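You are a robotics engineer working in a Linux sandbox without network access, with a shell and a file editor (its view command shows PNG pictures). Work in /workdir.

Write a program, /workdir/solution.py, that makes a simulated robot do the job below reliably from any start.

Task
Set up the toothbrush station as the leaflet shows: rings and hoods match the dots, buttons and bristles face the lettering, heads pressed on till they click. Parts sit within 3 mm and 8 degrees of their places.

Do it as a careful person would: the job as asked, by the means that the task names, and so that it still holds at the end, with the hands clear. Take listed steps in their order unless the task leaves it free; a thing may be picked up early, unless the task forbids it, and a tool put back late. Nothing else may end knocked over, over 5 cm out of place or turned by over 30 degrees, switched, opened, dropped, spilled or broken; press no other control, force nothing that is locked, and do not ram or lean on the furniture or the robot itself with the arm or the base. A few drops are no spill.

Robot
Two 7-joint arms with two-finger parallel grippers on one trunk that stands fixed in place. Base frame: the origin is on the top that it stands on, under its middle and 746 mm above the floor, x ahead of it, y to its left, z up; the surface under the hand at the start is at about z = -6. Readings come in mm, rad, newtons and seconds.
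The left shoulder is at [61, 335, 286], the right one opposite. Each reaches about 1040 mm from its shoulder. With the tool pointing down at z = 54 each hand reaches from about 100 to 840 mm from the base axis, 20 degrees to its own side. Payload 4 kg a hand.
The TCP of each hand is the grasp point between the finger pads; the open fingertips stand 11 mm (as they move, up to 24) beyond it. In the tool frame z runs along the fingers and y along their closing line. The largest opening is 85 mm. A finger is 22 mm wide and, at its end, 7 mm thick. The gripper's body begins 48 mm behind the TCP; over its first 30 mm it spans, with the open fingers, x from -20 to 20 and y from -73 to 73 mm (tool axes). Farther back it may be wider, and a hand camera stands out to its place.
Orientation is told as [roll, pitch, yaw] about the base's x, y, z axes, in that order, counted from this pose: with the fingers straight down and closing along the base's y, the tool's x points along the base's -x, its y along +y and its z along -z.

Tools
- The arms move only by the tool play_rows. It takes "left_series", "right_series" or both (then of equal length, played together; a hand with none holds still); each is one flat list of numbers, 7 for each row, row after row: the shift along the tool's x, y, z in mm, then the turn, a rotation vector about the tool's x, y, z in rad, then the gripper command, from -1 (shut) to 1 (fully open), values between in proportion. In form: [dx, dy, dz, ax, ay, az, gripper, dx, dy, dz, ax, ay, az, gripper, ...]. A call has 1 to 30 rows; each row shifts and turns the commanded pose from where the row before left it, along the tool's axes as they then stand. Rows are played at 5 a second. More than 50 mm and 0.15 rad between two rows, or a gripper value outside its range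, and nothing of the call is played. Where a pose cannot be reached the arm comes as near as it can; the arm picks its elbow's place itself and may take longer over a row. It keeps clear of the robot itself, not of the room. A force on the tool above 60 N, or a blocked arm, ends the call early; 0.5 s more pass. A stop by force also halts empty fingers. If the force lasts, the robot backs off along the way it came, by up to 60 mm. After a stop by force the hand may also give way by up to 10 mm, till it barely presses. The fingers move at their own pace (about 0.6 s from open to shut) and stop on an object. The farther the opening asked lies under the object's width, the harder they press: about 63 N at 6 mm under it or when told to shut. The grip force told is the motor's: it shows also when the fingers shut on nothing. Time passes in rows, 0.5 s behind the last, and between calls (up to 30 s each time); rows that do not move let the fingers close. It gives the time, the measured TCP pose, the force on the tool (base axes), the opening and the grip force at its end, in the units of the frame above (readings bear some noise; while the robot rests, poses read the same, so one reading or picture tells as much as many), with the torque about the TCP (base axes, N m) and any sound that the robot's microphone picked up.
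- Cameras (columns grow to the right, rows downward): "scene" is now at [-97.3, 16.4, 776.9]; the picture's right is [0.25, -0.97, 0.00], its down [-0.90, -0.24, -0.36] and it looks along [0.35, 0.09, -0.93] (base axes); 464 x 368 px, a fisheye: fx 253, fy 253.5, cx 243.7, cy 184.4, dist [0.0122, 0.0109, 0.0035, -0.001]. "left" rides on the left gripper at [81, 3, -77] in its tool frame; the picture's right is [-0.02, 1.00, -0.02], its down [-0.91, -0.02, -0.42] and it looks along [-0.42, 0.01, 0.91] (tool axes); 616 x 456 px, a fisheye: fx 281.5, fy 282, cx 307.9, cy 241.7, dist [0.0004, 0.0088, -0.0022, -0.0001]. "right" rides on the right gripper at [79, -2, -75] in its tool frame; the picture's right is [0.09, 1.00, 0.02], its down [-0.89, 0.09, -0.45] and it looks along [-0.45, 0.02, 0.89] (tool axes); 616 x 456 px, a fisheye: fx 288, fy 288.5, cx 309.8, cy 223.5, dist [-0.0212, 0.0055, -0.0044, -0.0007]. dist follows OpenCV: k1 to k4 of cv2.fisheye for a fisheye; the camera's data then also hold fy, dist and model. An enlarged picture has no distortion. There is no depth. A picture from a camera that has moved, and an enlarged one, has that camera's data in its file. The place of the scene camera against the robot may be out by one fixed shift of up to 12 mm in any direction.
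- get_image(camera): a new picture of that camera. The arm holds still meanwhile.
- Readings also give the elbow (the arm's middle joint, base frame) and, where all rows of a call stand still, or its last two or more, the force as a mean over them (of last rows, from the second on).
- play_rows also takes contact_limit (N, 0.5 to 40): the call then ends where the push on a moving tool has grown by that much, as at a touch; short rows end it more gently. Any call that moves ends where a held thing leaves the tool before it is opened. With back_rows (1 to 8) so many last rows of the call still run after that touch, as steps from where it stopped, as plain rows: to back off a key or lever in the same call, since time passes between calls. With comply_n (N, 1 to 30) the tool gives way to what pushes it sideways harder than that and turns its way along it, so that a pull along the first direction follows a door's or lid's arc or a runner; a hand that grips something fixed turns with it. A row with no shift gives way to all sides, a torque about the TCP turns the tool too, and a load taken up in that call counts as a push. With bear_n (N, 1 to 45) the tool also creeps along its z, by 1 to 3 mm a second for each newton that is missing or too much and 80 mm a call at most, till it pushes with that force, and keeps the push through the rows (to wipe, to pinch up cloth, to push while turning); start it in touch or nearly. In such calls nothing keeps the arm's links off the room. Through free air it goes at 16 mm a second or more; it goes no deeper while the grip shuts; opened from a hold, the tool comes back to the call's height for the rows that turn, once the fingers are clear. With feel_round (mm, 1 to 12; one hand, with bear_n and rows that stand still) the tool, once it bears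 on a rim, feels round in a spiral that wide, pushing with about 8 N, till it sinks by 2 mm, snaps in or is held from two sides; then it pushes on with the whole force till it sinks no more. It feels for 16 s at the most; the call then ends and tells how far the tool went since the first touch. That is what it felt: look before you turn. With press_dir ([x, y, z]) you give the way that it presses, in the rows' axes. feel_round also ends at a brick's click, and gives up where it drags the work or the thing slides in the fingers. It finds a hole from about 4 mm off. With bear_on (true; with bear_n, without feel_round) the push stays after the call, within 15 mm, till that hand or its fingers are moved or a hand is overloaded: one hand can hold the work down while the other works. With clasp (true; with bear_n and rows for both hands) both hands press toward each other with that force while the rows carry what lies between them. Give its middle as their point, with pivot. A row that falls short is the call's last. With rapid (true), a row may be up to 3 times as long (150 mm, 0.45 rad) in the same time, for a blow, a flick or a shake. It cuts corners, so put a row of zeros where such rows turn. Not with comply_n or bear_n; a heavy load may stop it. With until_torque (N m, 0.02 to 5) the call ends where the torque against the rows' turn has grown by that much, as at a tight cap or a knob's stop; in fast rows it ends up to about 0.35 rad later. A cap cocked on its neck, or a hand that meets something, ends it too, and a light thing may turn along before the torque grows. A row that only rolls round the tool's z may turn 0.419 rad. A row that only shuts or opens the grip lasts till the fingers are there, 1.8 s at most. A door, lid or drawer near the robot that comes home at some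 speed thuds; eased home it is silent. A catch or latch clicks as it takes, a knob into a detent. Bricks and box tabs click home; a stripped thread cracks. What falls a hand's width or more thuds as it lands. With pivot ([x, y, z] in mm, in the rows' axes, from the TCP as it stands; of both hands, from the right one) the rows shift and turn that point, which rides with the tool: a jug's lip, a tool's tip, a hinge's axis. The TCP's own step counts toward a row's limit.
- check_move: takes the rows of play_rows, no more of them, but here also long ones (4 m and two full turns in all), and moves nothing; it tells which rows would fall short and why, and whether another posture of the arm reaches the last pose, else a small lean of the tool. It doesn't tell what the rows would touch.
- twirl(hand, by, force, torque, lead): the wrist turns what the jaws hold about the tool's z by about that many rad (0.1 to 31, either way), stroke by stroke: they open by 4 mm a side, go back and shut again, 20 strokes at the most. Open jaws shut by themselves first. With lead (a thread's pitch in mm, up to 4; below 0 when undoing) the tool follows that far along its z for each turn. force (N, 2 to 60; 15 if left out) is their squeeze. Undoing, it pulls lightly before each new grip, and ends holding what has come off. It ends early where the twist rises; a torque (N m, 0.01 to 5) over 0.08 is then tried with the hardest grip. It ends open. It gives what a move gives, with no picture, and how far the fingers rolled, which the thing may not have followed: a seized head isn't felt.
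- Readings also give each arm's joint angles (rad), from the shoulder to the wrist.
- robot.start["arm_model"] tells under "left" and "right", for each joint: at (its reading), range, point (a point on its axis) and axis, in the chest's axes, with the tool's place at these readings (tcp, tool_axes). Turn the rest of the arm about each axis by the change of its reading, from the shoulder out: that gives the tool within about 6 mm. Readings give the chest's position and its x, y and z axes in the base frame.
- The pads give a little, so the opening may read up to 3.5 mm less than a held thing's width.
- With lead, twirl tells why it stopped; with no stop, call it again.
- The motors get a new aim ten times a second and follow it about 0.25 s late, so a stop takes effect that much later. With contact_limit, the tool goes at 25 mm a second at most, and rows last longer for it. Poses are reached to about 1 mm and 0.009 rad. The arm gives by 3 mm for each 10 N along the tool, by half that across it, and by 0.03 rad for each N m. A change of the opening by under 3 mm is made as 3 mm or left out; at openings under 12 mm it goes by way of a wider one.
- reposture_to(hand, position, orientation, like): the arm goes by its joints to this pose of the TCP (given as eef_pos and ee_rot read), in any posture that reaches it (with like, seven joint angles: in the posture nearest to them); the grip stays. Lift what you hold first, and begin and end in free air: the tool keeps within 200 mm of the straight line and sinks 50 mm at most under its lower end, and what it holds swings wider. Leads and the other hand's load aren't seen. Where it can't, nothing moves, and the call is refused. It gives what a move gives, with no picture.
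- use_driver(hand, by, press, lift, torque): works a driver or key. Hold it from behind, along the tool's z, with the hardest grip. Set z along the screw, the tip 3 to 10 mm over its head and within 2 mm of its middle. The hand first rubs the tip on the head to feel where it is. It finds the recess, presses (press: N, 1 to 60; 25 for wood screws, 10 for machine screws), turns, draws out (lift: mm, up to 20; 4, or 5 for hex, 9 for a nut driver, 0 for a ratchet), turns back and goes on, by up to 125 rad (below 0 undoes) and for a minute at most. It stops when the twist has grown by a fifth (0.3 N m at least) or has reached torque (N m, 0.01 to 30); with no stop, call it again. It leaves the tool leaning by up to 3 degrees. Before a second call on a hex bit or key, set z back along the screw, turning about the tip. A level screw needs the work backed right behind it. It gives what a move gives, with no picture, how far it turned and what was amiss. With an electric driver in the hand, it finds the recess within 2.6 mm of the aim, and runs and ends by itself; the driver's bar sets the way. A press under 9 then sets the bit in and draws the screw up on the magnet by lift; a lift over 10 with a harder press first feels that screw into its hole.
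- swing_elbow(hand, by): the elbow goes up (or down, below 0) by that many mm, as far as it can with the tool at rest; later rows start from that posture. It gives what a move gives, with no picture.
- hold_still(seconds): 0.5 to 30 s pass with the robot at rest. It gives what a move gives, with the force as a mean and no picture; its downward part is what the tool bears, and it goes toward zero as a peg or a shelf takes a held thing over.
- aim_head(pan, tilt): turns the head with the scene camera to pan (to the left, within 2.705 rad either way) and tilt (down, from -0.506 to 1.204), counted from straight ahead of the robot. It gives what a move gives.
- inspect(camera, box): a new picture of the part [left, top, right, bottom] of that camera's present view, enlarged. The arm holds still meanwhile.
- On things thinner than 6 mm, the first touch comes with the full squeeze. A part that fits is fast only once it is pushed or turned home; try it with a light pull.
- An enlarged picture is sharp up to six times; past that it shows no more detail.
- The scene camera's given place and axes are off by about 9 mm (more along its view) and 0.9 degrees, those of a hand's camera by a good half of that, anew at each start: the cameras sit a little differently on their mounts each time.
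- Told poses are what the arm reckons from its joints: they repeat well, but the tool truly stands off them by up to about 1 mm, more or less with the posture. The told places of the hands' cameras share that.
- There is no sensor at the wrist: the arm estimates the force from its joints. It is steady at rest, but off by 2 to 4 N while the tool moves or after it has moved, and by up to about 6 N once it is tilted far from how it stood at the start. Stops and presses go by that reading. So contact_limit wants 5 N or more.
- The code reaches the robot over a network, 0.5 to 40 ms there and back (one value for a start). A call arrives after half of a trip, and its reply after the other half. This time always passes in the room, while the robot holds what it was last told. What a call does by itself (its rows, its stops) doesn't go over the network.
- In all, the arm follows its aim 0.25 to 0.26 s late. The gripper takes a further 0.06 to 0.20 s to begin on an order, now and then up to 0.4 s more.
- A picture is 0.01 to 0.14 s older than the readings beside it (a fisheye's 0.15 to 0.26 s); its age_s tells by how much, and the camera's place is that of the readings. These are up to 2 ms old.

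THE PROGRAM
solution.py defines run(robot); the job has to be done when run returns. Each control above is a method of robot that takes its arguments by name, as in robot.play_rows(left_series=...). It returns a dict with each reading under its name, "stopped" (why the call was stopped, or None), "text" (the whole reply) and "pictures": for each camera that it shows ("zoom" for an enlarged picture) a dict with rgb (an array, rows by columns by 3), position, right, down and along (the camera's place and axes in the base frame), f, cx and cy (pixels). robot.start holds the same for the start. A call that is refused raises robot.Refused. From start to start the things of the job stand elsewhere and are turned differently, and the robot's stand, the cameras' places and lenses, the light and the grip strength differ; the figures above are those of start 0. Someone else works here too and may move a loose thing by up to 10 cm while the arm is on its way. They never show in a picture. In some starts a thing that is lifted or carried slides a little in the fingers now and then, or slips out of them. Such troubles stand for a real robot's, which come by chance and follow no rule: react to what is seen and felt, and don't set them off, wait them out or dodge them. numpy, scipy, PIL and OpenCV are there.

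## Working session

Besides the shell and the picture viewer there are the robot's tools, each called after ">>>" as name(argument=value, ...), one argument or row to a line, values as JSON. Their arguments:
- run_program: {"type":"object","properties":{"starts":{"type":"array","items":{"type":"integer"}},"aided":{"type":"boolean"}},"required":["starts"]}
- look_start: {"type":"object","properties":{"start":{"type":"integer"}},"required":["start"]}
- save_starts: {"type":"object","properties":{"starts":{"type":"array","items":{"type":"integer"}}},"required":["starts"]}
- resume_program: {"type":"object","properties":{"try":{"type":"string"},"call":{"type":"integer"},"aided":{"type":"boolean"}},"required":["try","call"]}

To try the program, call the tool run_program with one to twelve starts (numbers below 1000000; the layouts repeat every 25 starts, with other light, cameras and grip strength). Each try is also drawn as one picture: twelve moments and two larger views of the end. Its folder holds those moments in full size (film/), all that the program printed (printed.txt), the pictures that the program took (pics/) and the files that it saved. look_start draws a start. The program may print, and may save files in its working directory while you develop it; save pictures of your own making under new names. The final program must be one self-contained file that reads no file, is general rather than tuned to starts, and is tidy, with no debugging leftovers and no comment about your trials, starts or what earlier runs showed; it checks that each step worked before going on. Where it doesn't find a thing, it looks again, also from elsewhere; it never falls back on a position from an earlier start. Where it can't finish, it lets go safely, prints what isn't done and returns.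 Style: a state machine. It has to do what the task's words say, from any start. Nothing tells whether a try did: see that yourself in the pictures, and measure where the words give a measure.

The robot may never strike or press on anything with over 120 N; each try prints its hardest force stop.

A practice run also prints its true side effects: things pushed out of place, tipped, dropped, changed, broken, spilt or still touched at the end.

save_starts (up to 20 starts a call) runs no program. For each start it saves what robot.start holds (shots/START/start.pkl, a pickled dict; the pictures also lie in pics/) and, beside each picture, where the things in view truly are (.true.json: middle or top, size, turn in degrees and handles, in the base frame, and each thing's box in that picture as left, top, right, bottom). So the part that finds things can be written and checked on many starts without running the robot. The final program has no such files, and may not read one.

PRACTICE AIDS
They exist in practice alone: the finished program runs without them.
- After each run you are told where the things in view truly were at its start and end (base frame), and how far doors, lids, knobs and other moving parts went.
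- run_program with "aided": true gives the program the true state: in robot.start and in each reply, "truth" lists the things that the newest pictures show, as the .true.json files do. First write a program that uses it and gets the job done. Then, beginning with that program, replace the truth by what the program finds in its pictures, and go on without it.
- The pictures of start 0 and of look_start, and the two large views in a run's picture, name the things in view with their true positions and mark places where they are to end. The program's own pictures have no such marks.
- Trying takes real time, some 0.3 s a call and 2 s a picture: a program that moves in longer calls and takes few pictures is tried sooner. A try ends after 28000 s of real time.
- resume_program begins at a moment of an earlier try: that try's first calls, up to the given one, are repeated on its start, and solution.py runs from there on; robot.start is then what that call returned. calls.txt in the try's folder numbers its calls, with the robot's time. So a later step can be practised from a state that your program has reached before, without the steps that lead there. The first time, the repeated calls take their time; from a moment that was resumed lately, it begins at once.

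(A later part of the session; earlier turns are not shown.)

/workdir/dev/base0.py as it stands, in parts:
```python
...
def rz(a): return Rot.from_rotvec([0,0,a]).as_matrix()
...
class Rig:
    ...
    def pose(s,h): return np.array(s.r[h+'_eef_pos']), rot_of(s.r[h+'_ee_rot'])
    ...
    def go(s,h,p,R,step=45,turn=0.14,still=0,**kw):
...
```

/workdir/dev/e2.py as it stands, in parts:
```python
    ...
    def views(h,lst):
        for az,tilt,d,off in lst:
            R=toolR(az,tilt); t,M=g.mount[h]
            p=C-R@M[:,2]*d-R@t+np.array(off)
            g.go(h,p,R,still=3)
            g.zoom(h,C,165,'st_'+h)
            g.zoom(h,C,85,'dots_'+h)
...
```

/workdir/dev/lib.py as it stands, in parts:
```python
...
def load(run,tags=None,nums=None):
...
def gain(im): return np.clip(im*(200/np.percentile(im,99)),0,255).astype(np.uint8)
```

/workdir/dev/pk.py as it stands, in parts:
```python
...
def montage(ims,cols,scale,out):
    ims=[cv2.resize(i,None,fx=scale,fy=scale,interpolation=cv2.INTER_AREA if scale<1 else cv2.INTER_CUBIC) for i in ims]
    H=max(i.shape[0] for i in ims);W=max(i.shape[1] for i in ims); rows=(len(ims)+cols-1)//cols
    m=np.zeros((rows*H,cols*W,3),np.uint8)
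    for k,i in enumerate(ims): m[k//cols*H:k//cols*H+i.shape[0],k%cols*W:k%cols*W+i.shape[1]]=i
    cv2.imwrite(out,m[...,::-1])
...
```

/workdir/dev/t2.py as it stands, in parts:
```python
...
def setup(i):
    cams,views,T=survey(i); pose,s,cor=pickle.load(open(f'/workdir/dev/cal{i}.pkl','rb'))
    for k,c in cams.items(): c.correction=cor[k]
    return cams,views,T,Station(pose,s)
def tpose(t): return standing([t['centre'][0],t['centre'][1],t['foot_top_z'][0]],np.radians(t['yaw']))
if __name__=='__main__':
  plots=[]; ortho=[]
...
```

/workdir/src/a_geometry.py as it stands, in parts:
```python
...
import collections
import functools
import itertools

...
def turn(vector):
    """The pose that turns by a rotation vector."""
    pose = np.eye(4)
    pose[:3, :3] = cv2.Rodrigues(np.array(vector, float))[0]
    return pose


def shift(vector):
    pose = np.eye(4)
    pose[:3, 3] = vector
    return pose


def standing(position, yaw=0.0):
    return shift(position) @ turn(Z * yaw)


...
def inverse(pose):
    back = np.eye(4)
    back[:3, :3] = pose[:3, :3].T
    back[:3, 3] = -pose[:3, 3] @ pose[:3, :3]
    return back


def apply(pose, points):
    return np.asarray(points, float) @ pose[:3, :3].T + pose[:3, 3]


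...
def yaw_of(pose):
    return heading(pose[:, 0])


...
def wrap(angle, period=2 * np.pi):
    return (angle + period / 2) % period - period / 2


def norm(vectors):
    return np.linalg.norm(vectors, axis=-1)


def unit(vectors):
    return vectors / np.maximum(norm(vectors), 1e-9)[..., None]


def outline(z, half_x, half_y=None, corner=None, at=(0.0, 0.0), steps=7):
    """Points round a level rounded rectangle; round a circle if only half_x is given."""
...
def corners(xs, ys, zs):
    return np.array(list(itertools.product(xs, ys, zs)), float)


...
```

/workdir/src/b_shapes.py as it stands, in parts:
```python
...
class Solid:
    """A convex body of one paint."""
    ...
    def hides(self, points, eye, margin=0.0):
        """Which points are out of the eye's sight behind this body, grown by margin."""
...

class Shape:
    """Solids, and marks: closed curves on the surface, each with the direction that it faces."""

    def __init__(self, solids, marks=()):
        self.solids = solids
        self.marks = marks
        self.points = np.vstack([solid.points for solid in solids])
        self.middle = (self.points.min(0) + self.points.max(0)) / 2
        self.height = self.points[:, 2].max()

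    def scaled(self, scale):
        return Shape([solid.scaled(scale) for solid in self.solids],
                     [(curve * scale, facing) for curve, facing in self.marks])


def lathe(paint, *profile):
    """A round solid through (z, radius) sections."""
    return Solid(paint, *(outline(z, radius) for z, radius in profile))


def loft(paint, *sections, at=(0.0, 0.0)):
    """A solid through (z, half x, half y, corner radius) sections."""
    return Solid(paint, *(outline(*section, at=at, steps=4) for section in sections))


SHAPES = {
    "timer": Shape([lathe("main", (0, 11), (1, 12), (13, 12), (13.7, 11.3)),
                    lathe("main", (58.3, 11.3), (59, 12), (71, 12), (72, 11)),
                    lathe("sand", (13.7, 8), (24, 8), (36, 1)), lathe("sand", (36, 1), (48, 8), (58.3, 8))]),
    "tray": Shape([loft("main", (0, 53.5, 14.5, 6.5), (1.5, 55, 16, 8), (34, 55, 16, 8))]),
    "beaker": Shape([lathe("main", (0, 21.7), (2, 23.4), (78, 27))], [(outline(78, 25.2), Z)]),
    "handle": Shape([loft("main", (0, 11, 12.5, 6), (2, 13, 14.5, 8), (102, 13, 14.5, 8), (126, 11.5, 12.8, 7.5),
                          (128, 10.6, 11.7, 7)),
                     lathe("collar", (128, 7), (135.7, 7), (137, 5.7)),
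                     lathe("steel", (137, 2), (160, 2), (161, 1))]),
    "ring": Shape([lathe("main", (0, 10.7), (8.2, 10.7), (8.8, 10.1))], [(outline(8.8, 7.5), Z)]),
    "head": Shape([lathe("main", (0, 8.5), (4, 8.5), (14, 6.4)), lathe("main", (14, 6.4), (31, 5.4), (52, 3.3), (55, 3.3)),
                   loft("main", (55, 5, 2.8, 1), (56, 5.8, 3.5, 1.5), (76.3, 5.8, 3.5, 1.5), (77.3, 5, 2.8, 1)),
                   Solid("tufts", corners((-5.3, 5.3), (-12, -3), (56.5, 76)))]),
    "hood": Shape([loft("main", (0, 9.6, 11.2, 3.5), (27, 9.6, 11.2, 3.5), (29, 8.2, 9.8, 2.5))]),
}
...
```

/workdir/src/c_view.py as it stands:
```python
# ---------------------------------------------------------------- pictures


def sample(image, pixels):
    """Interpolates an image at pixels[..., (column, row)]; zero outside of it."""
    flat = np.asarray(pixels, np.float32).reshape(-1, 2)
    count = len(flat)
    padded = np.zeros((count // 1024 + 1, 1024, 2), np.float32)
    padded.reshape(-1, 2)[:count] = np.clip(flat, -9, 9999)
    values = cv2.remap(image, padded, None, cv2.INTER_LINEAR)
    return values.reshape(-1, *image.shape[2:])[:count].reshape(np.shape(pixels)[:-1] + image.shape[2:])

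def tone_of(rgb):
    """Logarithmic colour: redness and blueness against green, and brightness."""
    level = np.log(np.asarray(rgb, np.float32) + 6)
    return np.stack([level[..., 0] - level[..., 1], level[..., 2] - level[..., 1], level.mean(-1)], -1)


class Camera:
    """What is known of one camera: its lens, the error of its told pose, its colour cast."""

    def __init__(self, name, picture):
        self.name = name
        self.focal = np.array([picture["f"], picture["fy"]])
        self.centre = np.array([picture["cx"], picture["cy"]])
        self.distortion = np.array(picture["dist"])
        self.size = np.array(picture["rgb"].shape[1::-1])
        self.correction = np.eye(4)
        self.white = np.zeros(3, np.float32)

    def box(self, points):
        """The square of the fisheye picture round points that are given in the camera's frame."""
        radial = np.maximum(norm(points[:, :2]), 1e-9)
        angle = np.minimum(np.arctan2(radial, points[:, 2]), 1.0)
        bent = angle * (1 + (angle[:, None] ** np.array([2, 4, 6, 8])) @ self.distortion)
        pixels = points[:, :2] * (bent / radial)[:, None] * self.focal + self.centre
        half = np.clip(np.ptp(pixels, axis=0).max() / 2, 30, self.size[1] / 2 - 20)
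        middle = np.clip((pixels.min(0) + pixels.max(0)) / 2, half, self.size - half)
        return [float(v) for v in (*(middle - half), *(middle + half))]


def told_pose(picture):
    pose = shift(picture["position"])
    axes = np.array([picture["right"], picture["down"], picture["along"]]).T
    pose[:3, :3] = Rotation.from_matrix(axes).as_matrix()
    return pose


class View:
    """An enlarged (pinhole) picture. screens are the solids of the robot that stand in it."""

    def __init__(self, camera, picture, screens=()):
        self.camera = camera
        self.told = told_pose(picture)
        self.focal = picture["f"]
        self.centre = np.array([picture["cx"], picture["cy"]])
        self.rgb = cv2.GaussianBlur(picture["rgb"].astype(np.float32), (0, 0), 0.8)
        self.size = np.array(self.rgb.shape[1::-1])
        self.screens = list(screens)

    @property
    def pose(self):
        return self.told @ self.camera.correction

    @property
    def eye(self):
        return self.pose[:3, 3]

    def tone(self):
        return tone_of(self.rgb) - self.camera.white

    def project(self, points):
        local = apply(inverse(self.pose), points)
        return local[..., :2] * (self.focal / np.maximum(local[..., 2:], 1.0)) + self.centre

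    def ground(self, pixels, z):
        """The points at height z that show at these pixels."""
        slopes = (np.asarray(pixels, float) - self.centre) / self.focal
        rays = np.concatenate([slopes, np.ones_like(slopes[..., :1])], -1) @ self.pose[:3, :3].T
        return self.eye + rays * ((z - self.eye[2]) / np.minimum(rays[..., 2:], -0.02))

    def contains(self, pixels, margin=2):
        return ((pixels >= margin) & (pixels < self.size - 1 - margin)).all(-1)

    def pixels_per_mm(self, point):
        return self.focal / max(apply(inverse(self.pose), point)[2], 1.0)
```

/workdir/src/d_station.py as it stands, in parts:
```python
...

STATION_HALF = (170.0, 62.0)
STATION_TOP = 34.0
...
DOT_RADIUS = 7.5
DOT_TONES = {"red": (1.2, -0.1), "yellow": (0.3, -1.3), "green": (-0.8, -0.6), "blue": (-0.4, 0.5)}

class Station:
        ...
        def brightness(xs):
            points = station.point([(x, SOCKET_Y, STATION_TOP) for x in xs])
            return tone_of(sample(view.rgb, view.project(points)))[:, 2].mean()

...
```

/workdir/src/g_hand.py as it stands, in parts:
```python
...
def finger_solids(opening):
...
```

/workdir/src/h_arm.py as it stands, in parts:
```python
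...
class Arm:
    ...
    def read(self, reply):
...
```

```bash
cd /workdir && cat > dev/e7.py <<'E'
def run(robot):
    g=Rig(robot); h='left'; g.g[h]=-1
    def say(s,h,tag=''):
        r=s.r; print(tag[:3],r[h+'_eef_pos'],r[h+'_ee_rot'][2],'F',r[h+'_ft_force'],'T',r[h+'_ft_torque'],r[h+'_opening'],r['stopped'],end=' ')
    Rig.say=say
    def tr(): print([(t['centre'],t['yaw'],t['tilt']) for t in robot.get_image(camera=h)['truth'] if 'handle' in t['name'] and t['centre'][1]>100])
    p,R=g.pose(h); c=np.array([199,302.,8]); tr()
    p1=p-[0,0,12]; g.go(h,p1,R,step=3,still=2); tr()
    ax=np.array([np.cos(1.414),np.sin(1.414),0]); lp,lR=p1,R; k=0
    for cyc in range(7):
        rows=[]
        for j in range(8):
            k+=1; Q=Rot.from_rotvec(ax*0.06*np.sin(k*np.pi/4)).as_matrix()@rz(0.01*k)
            q=c+Q@(p-c)-[0,0,12]; rows+=list(lR.T@(q-lp))+list(Rot.from_matrix(lR.T@Q@R).as_rotvec())+[-1]; lp,lR=q,Q@R
        g.r=robot.play_rows(left_series=[float(v) for v in rows]); g.say(h,'tw'); tr()
    p,R=g.pose(h); g.go(h,p+[0,0,50],R,step=5,still=2); tr()
E
cat dev/base0.py dev/e7.py > solution.py
```

```text
(no output)
```

>>> resume_program(
  try="010_start7",
  call=183,
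  aided=true,
)

```text
start 7: the program ran to its end; ended at 313 s after 21 calls; force stops 0; side effects: tb handle1 is still touched; picture: runs/014_start7/film.png
truly, at the start (base frame, mm): toothbrush handle middle [207.0, 356.0, 77.0], turned -80.0 degrees; red ring middle [168.0, -504.0, -3.0], turned 94.0 degrees; red hood middle [486.0, -283.0, 7.0], turned -158.0 degrees; toothbrush handle middle [198.0, 302.0, 77.0], turned 130.0 degrees; yellow ring middle [364.0, -180.0, -3.0], turned 23.0 degrees; yellow hood middle [414.0, -297.0, 7.0], turned -5.0 degrees; toothbrush handle middle [190.0, 248.0, 77.0], turned 108.0 degrees; green ring middle [319.0, -581.0, -3.0], turned -66.0 degrees; green hood middle [473.0, -433.0, 7.0], turned -84.0 degrees; toothbrush handle middle [181.0, 194.0, 77.0], turned -114.0 degrees; blue ring middle [253.0, -510.0, -3.0], turned 107.0 degrees; blue hood middle [170.0, -377.0, 7.0], turned -11.0 degrees; rinsing beaker middle [342.0, 362.0, 31.0], turned -20.0 degrees; rinsing beaker middle [385.0, 283.0, 31.0], turned -42.0 degrees; floss tray middle [55.0, -156.0, 9.0], turned 32.0 degrees; sand timer middle [40.0, 124.0, 28.0], turned 94.0 degrees
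truly, at the end (base frame, mm): toothbrush handle middle [206.0, 356.0, 77.0], turned -79.0 degrees; red ring middle [168.0, -504.0, -3.0], turned 94.0 degrees; red hood middle [486.0, -283.0, 7.0], turned -158.0 degrees; toothbrush handle middle [198.0, 302.0, 117.0], turned 169.0 degrees; yellow ring middle [364.0, -180.0, -3.0], turned 23.0 degrees; yellow hood middle [414.0, -297.0, 7.0], turned -5.0 degrees; toothbrush handle middle [273.0, -73.0, 83.0], turned -87.0 degrees; green ring middle [319.0, -581.0, -3.0], turned -66.0 degrees; green hood middle [473.0, -433.0, 7.0], turned -84.0 degrees; toothbrush handle middle [273.0, -120.0, 83.0], turned -88.0 degrees; blue ring middle [253.0, -510.0, -3.0], turned 107.0 degrees; blue hood middle [170.0, -377.0, 7.0], turned -11.0 degrees; rinsing beaker middle [240.0, 84.0, 42.0], turned -88.0 degrees; rinsing beaker middle [249.0, -180.0, 42.0], turned -102.0 degrees; floss tray middle [208.0, -21.0, 21.0], turned -88.0 degrees; sand timer middle [211.0, -120.0, 39.0], turned 61.0 degrees
[([207.0, 356.0, 77.0], -81.0, 0), ([199.0, 302.0, 78.0], 138.0, 0)]
go  [203.2, 298.6, 115.6] 2.412 F [-1.1, -2.6, 36.0] T [0.04, -0.11, 0.17] 28.3 None [([207.0, 356.0, 77.0], -81.0, 0), ([199.0, 302.0, 77.0], 138.0, 0)]
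tw [203.0, 298.9, 115.1] 2.47 F [-0.9, -2.1, 36.4] T [0.1, 0.09, -0.55] 28.3 None [([207.0, 356.0, 77.0], -80.0, 0), ([199.0, 302.0, 77.0], 140.0, 0)]
tw [203.4, 299.3, 114.9] 2.566 F [0.5, -0.6, 34.1] T [0.08, -0.01, -0.08] 28.3 None [([206.0, 356.0, 77.0], -79.0, 0), ([199.0, 303.0, 77.0], 145.0, 0)]
tw [203.8, 299.7, 114.8] 2.658 F [1.9, 0.1, 32.4] T [0.49, -0.09, 0.35] 27.9 None [([206.0, 356.0, 77.0], -79.0, 0), ([199.0, 303.0, 77.0], 151.0, 0)]
tw [203.9, 299.8, 114.7] 2.733 F [1.7, -0.6, 32.2] T [0.2, 0.1, 0.14] 27.9 None [([206.0, 356.0, 77.0], -79.0, 0), ([199.0, 302.0, 77.0], 155.0, 0)]
tw [203.7, 300.3, 114.6] 2.808 F [-0.7, -0.8, 32.9] T [0.15, -0.13, 0.07] 27.9 None [([206.0, 356.0, 77.0], -79.0, 0), ([199.0, 302.0, 77.0], 159.0, 0)]
tw [203.4, 301.1, 114.5] 2.887 F [0.0, -1.3, 31.8] T [0.36, 0.2, -0.1] 27.9 None [([206.0, 356.0, 77.0], -79.0, 0), ([198.0, 302.0, 77.0], 164.0, 0)]
tw [204.0, 301.4, 114.3] 2.969 F [0.8, -1.8, 33.4] T [0.12, 0.09, -0.13] 27.9 None [([206.0, 356.0, 77.0], -79.0, 0), ([198.0, 303.0, 77.0], 168.0, 0)]
go  [203.6, 301.0, 155.3] 2.974 F [1.3, -0.5, -0.7] T [0.14, 0.12, 0.04] 27.9 None [([206.0, 356.0, 77.0], -79.0, 0), ([198.0, 302.0, 117.0], 169.0, 1)]
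```

```bash
cd /workdir
python - <<'E'
p='/workdir/src/c_view.py'; s=open(p).read()
s=s[:s.index("class View:")]+'''class View:
    """An enlarged (pinhole) picture. screens are the solids of the robot that stand in it."""

    def __init__(self, camera, picture, screens=()):
        self.camera = camera
        self.told = told_pose(picture)
        self.focal = picture["f"]
        self.centre = np.array([picture["cx"], picture["cy"]])
        self.rgb = cv2.GaussianBlur(picture["rgb"].astype(np.float32), (0, 0), 0.8)
        self.size = np.array(self.rgb.shape[1::-1])
        self.screens = list(screens)
        self.settle()

    def settle(self):
        """Takes over what is now known of the camera."""
        self.pose = shift(self.camera.bias) @ self.told @ self.camera.correction
        self.eye = self.pose[:3, 3]
        lens = np.array([[self.focal, 0, self.centre[0]], [0, self.focal, self.centre[1]], [0, 0, 1]])
        self.matrix = lens @ inverse(self.pose)[:3]
        self.maps = {}
        self.clear = np.ones(self.rgb.shape[:2], np.float32)
        for solid in self.screens:
            cv2.fillConvexPoly(self.clear, cv2.convexHull(self.project(solid.points).astype(np.int32)), 0)

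    def likeness(self, paint):
        """How much each pixel looks like a paint, from 0 to 1."""
        if paint not in self.maps:
            self.maps[paint] = likeness(tone_of(self.rgb) - self.camera.white, paint).astype(np.float32)
        return self.maps[paint]

    def project(self, points):
        image = points @ self.matrix[:, :3].T + self.matrix[:, 3]
        return image[..., :2] / np.maximum(image[..., 2:], 1.0)

    def contains(self, pixels, margin=2):
        return ((pixels >= margin) & (pixels < self.size - 1 - margin)).all(-1)

    def shows(self, points):
        return sample(self.clear, self.project(points)) > 0.5

    def pixels_per_mm(self, points):
        return self.focal / np.maximum(points @ self.matrix[2, :3] + self.matrix[2, 3], 1.0)
'''
s=s.replace('''class Camera:
    """What is known of one camera: its lens, the error of its told pose, its colour cast."""''','''def ramp(value, zero, one):
    return np.clip((value - zero) / (one - zero), 0, 1)


def likeness(tone, paint):
    """How much tones, counted from that of the station's top, look like a paint."""
    red, blue, light = np.moveaxis(tone, -1, 0)
    if paint in HUES:
        hue, spread, vivid = HUES[paint]
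        off = np.abs(wrap(np.degrees(np.arctan2(blue, red)) - hue, 360))
        return ramp(off, spread + 5, spread - 5) * ramp(np.hypot(red, blue), 0.75 * vivid, 1.25 * vivid)
    redness, blueness, spread, too_dark, too_light = GREYS[paint]
    return (ramp(np.hypot(red - redness, blue - blueness), spread + 0.03, spread - 0.03)
            * ramp(light, too_dark - 0.15, too_dark + 0.15) * ramp(light, too_light + 0.15, too_light - 0.15))


class Camera:
    """What is known of one camera: its lens, the errors of its mount and of its arm, its colour cast."""''')
s=s.replace("        self.correction = np.eye(4)\n","        self.correction = np.eye(4)\n        self.bias = np.zeros(3)\n")
s=s.replace('''pictures


def sample''','''pictures

# Vivid paints: hue and its spread in degrees, least saturation.
HUES = {"red": (-12, 20, 0.5), "yellow": (-76, 13, 0.75), "green": (-142, 33, 0.33), "blue": (130, 24, 0.38),
        "pink": (26, 17, 0.28), "wood": (-50, 16, 0.33)}
# Pale paints: redness, blueness and their spread, range of brightness.
GREYS = {"white": (0.07, -0.06, 0.11, -1.0, 2.0), "cream": (0.11, -0.27, 0.17, -1.7, 2.0),
         "black": (0.05, -0.02, 0.17, -9.0, -0.8)}


def sample''')
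open(p,'w').write(s)

p='/workdir/src/b_shapes.py'; s=open(p).read()
s=s[:s.index("class Shape:")]+'''class Shape:
    """Solids, and marks: closed curves on the surface, each with the direction that it faces."""

    def __init__(self, solids, marks=()):
        self.solids = solids
        self.marks = marks
        self.points = np.vstack([solid.points for solid in solids])
        self.middle = (self.points.min(0) + self.points.max(0)) / 2
        self.radius = norm(self.points - self.middle).max()

    def scaled(self, scale):
        return Shape([solid.scaled(scale) for solid in self.solids],
                     [(curve * scale, facing) for curve, facing in self.marks])


def lathe(paint, *profile):
    """A round solid through (z, radius) sections."""
    return Solid(paint, *(outline(z, radius) for z, radius in profile))


def loft(paint, *sections):
    """A solid through (z, half x, half y, corner radius) sections."""
    return Solid(paint, *(outline(*section, steps=4) for section in sections))


def on_front(y, z, *size):
    """A mark on a face that looks toward -y."""
    return outline(y, *size, at=(0, z))[:, [0, 2, 1]], -Y


STATION_TOP = 34.0
WELL_FLOOR = 12.0
COLUMNS = (-75.0, -25.0, 25.0, 75.0)
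SOCKET_Y = 28.0
DOTS = np.array([(x, -2.0, STATION_TOP + 0.4) for x in COLUMNS])
DOT_RADIUS = 7.5
WELLS = ([("timer", (72, -37), (14.1,)), ("tray", (-30, -37), (57, 18, 10))]
         + [("beaker", (x, 0), (26.5,)) for x in (135, -135)]
         + [("handle", (x, SOCKET_Y), (15.1, 16.6, 9.1)) for x in COLUMNS[::-1]])
RACK_SOCKETS = np.array([(x, 0.0, 6.0) for x in (-84, -28, 28, 84)])

SHAPES = {
    "timer": Shape([lathe("pink", (0, 11), (1, 12), (13, 12), (13.7, 11.3)),
                    lathe("pink", (58.3, 11.3), (59, 12), (71, 12), (72, 11)),
                    lathe("pink", (13.7, 8), (24, 8), (36, 1)), lathe("pink", (36, 1), (48, 8), (58.3, 8))],
                   [(outline(72, 11.4), Z)]),
    "tray": Shape([loft("black", (0, 53.5, 14.5, 6.5), (1.5, 55, 16, 8), (34, 55, 16, 8))]),
    "beaker": Shape([lathe("cream", (0, 21.7), (2, 23.4), (78, 27))], [(outline(78, 25.2), Z)]),
    "handle": Shape([loft("white", (0, 11, 12.5, 6), (2, 13, 14.5, 8), (102, 13, 14.5, 8), (126, 11.5, 12.8, 7.5),
                          (128, 10.6, 11.7, 7)),
                     lathe("collar", (128, 7), (135.7, 7), (137, 5.7)),
                     lathe("steel", (137, 2), (160, 2), (161, 1))],
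                    [on_front(-14.7, 68, 7, 28, 3), on_front(-15.5, 85, 5)]),
    "ring": Shape([lathe("own", (0, 10.7), (8.2, 10.7), (8.8, 10.1))], [(outline(8.8, 7.5), Z), (outline(0, 8), -Z)]),
    "head": Shape([lathe("white", (0, 8.5), (4, 8.5), (14, 6.4)),
                   lathe("white", (14, 6.4), (31, 5.4), (52, 3.3), (55, 3.3)),
                   loft("white", (55, 5, 2.8, 1), (56, 5.8, 3.5, 1.5), (76.3, 5.8, 3.5, 1.5), (77.3, 5, 2.8, 1)),
                   Solid("white", corners((-5.3, 5.3), (-12, -3), (56.5, 76)))]),
    "hood": Shape([loft("own", (0, 9.6, 11.2, 3.5), (27, 9.6, 11.2, 3.5), (29, 8.2, 9.8, 2.5))],
                  [(outline(0, 7.9, 9.6, 2), -Z)]),
    "station": Shape([loft("grey", (0, 170, 62, 3), (STATION_TOP, 170, 62, 3))],
                     [(outline(z, DOT_RADIUS, at=(x, y)), Z) for x, y, z in DOTS]
                     + [(outline(STATION_TOP, *size, at=at), Z) for _, at, size in WELLS]),
    "rack": Shape([loft("wood", (0, 118, 29.5, 1), (25, 118, 29.5, 1))],
                  [(outline(25, 16.5, 18, 4, at=at), Z) for at in RACK_SOCKETS]),
    "board": Shape([loft("wood", (0, 110, 75, 1), (10, 110, 75, 1))]),
}


class Thing:
    """A part or a piece of the surroundings, where it is believed to be."""

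    def __init__(self, kind, scale, pose, colour=None):
        self.kind = kind
        self.scale = scale
        self.pose = pose
        self.colour = colour
        self.shape = SHAPES[kind].scaled(scale)
        self.paint = colour or self.shape.solids[0].paint

    def __str__(self):
        return f"{self.colour} {self.kind}" if self.colour else self.kind

    def at(self, pose):
        """The same thing at another pose."""
        twin = copy.copy(self)
        twin.pose = pose
        return twin

    @property
    def middle(self):
        return apply(self.pose, self.shape.middle)

    def point(self, nominal):
        return apply(self.pose, np.asarray(nominal, float) * self.scale)

    def points(self):
        return apply(self.pose, self.shape.points)

    def solids(self):
        return [solid.moved(self.pose) for solid in self.shape.solids]
'''
open(p,'w').write(s)
p='/workdir/src/a_geometry.py'; s=open(p).read()
s=s.replace("import functools\n","import copy\nimport functools\n"); open(p,'w').write(s)
p='/workdir/src/d_station.py'; s=open(p).read()
s=s.replace(s[s.index("STATION_HALF"):s.index("DOT_TONES")],""); open(p,'w').write(s)
p='/workdir/dev/t2.py'; s=open(p).read()
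s=s[:s.index("if __name__")].replace("    return cams,views,T,Station(pose,s)","""    st=Thing('station',s,pose); views=[v for v in views if v.camera.name!='scene']
    top=st.point([(x,y,34) for x in(-160,-100,-50,0,50,100,160) for y in(54,)]+[(x,-2,34) for x in(-50,0,50)])
    for v in views:
        h=v.camera.name; P=shift(v.read[h+'_eef_pos']); P[:3,:3]=Rotation.from_euler('xyz',v.read[h+'_ee_rot']).as_matrix()@TOLD_ZERO
        v.screens=[so.moved(P) for so in finger_solids(85)]; v.settle(); v.raw=v.rgb.astype(np.uint8)
    for h in('left','right'):
        cams[h].white=np.median(np.vstack([tone_of(sample(v.rgb,v.project(top)))[v.shows(top)] for v in views if v.camera.name==h]),0)
    return cams,views,T,st"""); open(p,'w').write(s)
E
cat > src/e_fit.py <<'E'
# ---------------------------------------------------------------- fitting a shape to pictures

Contour = collections.namedtuple("Contour", "points normals painted")


def trace(curve, view):
    """Evenly spaced points round the convex outline of some points, with its outward normals in the picture."""
    pixels = view.project(curve)
    order = cv2.convexHull(pixels.astype(np.float32), returnPoints=False)[:, 0]
    sides = np.roll(pixels[order], -1, 0) - pixels[order]
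    ends = np.cumsum(norm(sides))
    count = int(np.clip(2.5 * np.sqrt(ends[-1]), 8, 140))
    way = (np.arange(count) + 0.5) / count * ends[-1]
    side = np.searchsorted(ends, way)
    share = ((ends[side] - way) / np.maximum(norm(sides[side]), 1e-9))[:, None]
    points = curve[order][side] * share + np.roll(curve[order], -1, 0)[side] * (1 - share)
    return points, unit(sides[side])[:, ::-1] * (1, -1)


def contour(thing, view, blockers=()):
    """The edges of a thing that a view should show; painted tells those that border its main paint."""
    solids = thing.solids()
    curves = [solid.points for solid in solids]
    for curve, facing in thing.shape.marks:
        curve = apply(thing.pose, curve)
        if unit(view.eye - curve.mean(0)) @ thing.pose[:3, :3] @ facing > 0.12:
            curves.append(curve)
    traces = [trace(curve, view) for curve in curves]
    points, normals = (np.vstack(column) for column in zip(*traces))
    owner = np.repeat(np.arange(len(traces)), [len(found) for found, _ in traces])
    painted = np.isin(owner, [index for index, solid in enumerate(solids) if solid.paint == solids[0].paint])
    pixels = view.project(points)
    seen = view.contains(pixels, 6)
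    for index, solid in enumerate(solids if len(solids) > 1 else ()):
        covered = solid.hides(points, view.eye, -0.2)
        if solid.paint == solids[0].paint:
            covered |= painted & solid.hides(points, 2 * points - view.eye, 0.1)
        seen &= ~covered | (owner == index)
    low, high = pixels.min(0), pixels.max(0)
    for solid in (*view.screens, *blockers):
        spread = view.project(solid.points)
        if (spread.min(0) < high).all() and (spread.max(0) > low).all():
            seen[seen] = ~solid.hides(points[seen], view.eye, 0.6)
    return Contour(points[seen], normals[seen], painted[seen])


def edges_near(view, edge, reach):
    """The clearest steps of colour across a contour: their offsets in mm and their strengths from 0 to 1."""
    zoom = view.pixels_per_mm(edge.points)
    span = int(max(reach * zoom.mean(), 3)) + 3
    steps = np.arange(-span, span + 1)
    lines = view.project(edge.points)[:, None] + edge.normals[:, None] * steps[:, None]
    along = edge.normals[:, None, ::-1] * (1.5, -1.5)
    tone = tone_of(np.mean([sample(view.rgb, lines + side * along) for side in (-1, 0, 1)], 0) + 6)
    change = norm((tone[:, 4:] + tone[:, 3:-1] - tone[:, 1:-3] - tone[:, :-4]) * (1.0, 1.0, 0.5))
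    change *= view.contains(lines[:, 2:-2], 4)
    before, here, after = change[:, :-2], change[:, 1:-1], change[:, 2:]
    height = np.where((here > before) & (here >= after), here, 0)
    offsets = steps[3:-3] + 0.5 * (after - before) / np.maximum(2 * here - before - after, 1e-6)
    rows, best = np.arange(len(height))[:, None], np.argsort(-height, 1)[:, :4]
    height = height[rows, best]
    strength = ramp(height, 0.04, 0.14) * np.sqrt(height / np.maximum(height[:, :1], 1e-6))
    return np.where(height > 0, offsets[rows, best], 0) / zoom[:, None], strength


def blur_of(view, edge):
    """How closely, in mm, a contour can be expected to meet the edges in a view."""
    zoom = view.pixels_per_mm(edge.points)
    return np.hypot(0.8 / zoom, 0.2 + view.focal / zoom / 1000)


def fit(thing, views, spread, blockers=(), frame=None, reach=3.0):
    """The thing moved onto the edges in views.

    spread tells how far it may be off: three shifts and three turns, along the axes of frame."""
    frame = shift(thing.pose[:3, 3]) if frame is None else frame
    spread = np.asarray(spread, float)
    error = np.zeros(6)

    def moved():
        step = error * spread
        return thing.at(frame @ shift(step[:3]) @ turn(step[3:]) @ inverse(frame) @ thing.pose)

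    for width in (reach, reach / 2, reach / 4):
        columns = []
        for view in views:
            edge = contour(moved(), view, blockers)
            if len(edge.points) < 6:
                continue
            pixels = view.project(edge.points)
            across = (edge.normals @ view.matrix[:2, :3]
                      - (edge.normals * pixels).sum(1)[:, None] * view.matrix[2, :3]) / view.focal
            lever = np.cross(edge.points - frame[:3, 3], across)
            slopes = np.hstack([across @ frame[:3, :3], lever @ frame[:3, :3]]) * spread
            offsets, strength = edges_near(view, edge, max(width, 1.5))
            columns.append((slopes, offsets + (slopes @ error)[:, None], strength, blur_of(view, edge)))
        if not columns:
            break
        slopes, offsets, strength, blur = (np.concatenate(column) for column in zip(*columns))
        for slack in width * np.array([0.5, 0.5, 0.4, 0.3, 0.25, 0.2]):
            gaps = offsets - (slopes @ error)[:, None]
            weights = strength * np.exp(-0.5 * gaps ** 2 / (slack ** 2 + blur[:, None] ** 2))
            weights *= 0.25 / (weights.sum(1) + 0.15)[:, None] / blur[:, None] ** 2
            normal = slopes.T @ (slopes * weights.sum(1)[:, None]) + np.eye(6)
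            error = np.linalg.solve(normal, slopes.T @ (weights * offsets).sum(1))
    return moved()


def agreement(thing, views, blockers=()):
    """The shares of a thing's visible contour that lie on edges and that have its paint inside."""
    hits, paints = [], []
    for view in views:
        edge = contour(thing, view, blockers)
        if len(edge.points) < 6:
            continue
        offsets, strength = edges_near(view, edge, 1.5)
        blur = blur_of(view, edge)
        hits += list((np.minimum(1.5 * strength, 1) * np.exp(-0.25 * (offsets / blur[:, None]) ** 2)).max(1))
        depth = (blur + 0.7) * view.pixels_per_mm(edge.points)
        if thing.paint in (*HUES, *GREYS):
            inside = view.project(edge.points) - edge.normals * depth[:, None]
            paints += list(sample(view.likeness(thing.paint), inside)[edge.painted])
    return sum(hits) / (len(hits) + 3), sum(paints) / (len(paints) + 3)
E
cat >> dev/lib.py <<'E'
def draw(v,things,blockers=(),crop=None,size=300,text=''):
    im=gain(v.raw); k=1; o=np.zeros(2)
    if crop is not None:
        u=v.project(crop); c=(u.min(0)+u.max(0))/2; h=np.ptp(u,axis=0).max()*0.6+6; k=size/(2*h); o=c-h
    else: k=size/im.shape[0]
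    im=cv2.warpAffine(v.raw,np.array([[k,0,-o[0]*k],[0,k,-o[1]*k]]),(size,size),flags=cv2.INTER_LINEAR); im=gain(im)
    for t in things:
        e=contour(t,v,blockers)
        for u,p in zip((v.project(e.points)-o)*k,e.painted): cv2.circle(im,tuple((u*8).round().astype(int).tolist()),6,(255,0,255) if p else(0,255,255),-1,cv2.LINE_AA,3)
    cv2.putText(im,text,(3,14),0,0.45,(255,255,0),1); return im
def tpose(t): return standing([t['centre'][0],t['centre'][1],t['foot_top_z'][0]],np.radians(t['yaw']))@shift((0,1.75*('head' in t['name']),0))
def tthing(t,s):
    w=t['name'].split(); return Thing(w[-1],s,tpose(t),w[0] if w[-1] in('ring','hood') else None)
E
sed -i '/^def tpose/d' dev/t2.py
cat > dev/t4.py <<'E'
from t2 import *
ims=[]
for run,s in(('010_start8',0.937),):
  for v in load(run,['_pre']):
    kind=v.tag.split('_')[0]
    th=min([tthing(t,s) for t in v.truth if kind in t['name']],key=lambda t:norm(v.project(t.middle)-308))
    bl=[so for t in v.truth for so in tthing(t,s).solids() if norm(tthing(t,s).middle-th.middle)>5]
    t0=time.time(); f=fit(th,[v],(3,3,0.5,0,0,0.1),bl); dt=time.time()-t0
    print(v.number,th,(f.pose-th.pose)[:3,3],round(np.degrees(wrap(yaw_of(f.pose)-yaw_of(th.pose))),1),np.array(agreement(f,[v],bl)),round(dt,3))
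    ims.append(draw(v,[f],bl,f.points(),400))
montage(ims,4,1,'/workdir/pics/a.png')
E
cd dev; python t4.py
```

```text
46 timer [-0.47 -0.78 -0.22] 0.4 [0.89 0.86] 0.011
67 tray [-1.97 -0.08 -1.23] -0.6 [0.84 0.55] 0.005
89 beaker [ 0.61 -1.62 -1.35] 0.3 [0.89 0.67] 0.006
111 beaker [ 0.1  -1.2  -1.32] 1.7 [0.92 0.65] 0.006
132 handle [-0.28  0.31 -0.36] -0.6 [0.86 0.71] 0.006
157 handle [-0.1  -0.04 -0.28] -0.6 [0.86 0.74] 0.007
181 handle [ 0.28 -0.09 -0.43] 2.1 [0.85 0.66] 0.006
205 handle [-0.15 -0.25 -0.3 ] -0.5 [0.86 0.72] 0.006
230 red ring [ 0.54  0.08 -0.25] 0.1 [0.84 0.96] 0.008
252 yellow ring [-0.42  0.18 -0.2 ] 0.3 [0.9  0.79] 0.009
274 green ring [-3.27  1.52  0.09] 0.7 [0.86 0.96] 0.008
295 blue ring [-2.28 -1.21 -0.04] 0.1 [0.88 0.85] 0.008
317 red hood [-0.57  0.33 -0.95] -0.9 [0.83 0.75] 0.006
339 yellow hood [-3.06  0.47 -0.96] 0.1 [0.84 0.78] 0.006
361 green hood [-1.3   1.18 -0.82] -0.4 [0.82 0.8 ] 0.006
382 blue hood [-2.82  0.19 -0.8 ] 0.3 [0.88 0.86] 0.006
```

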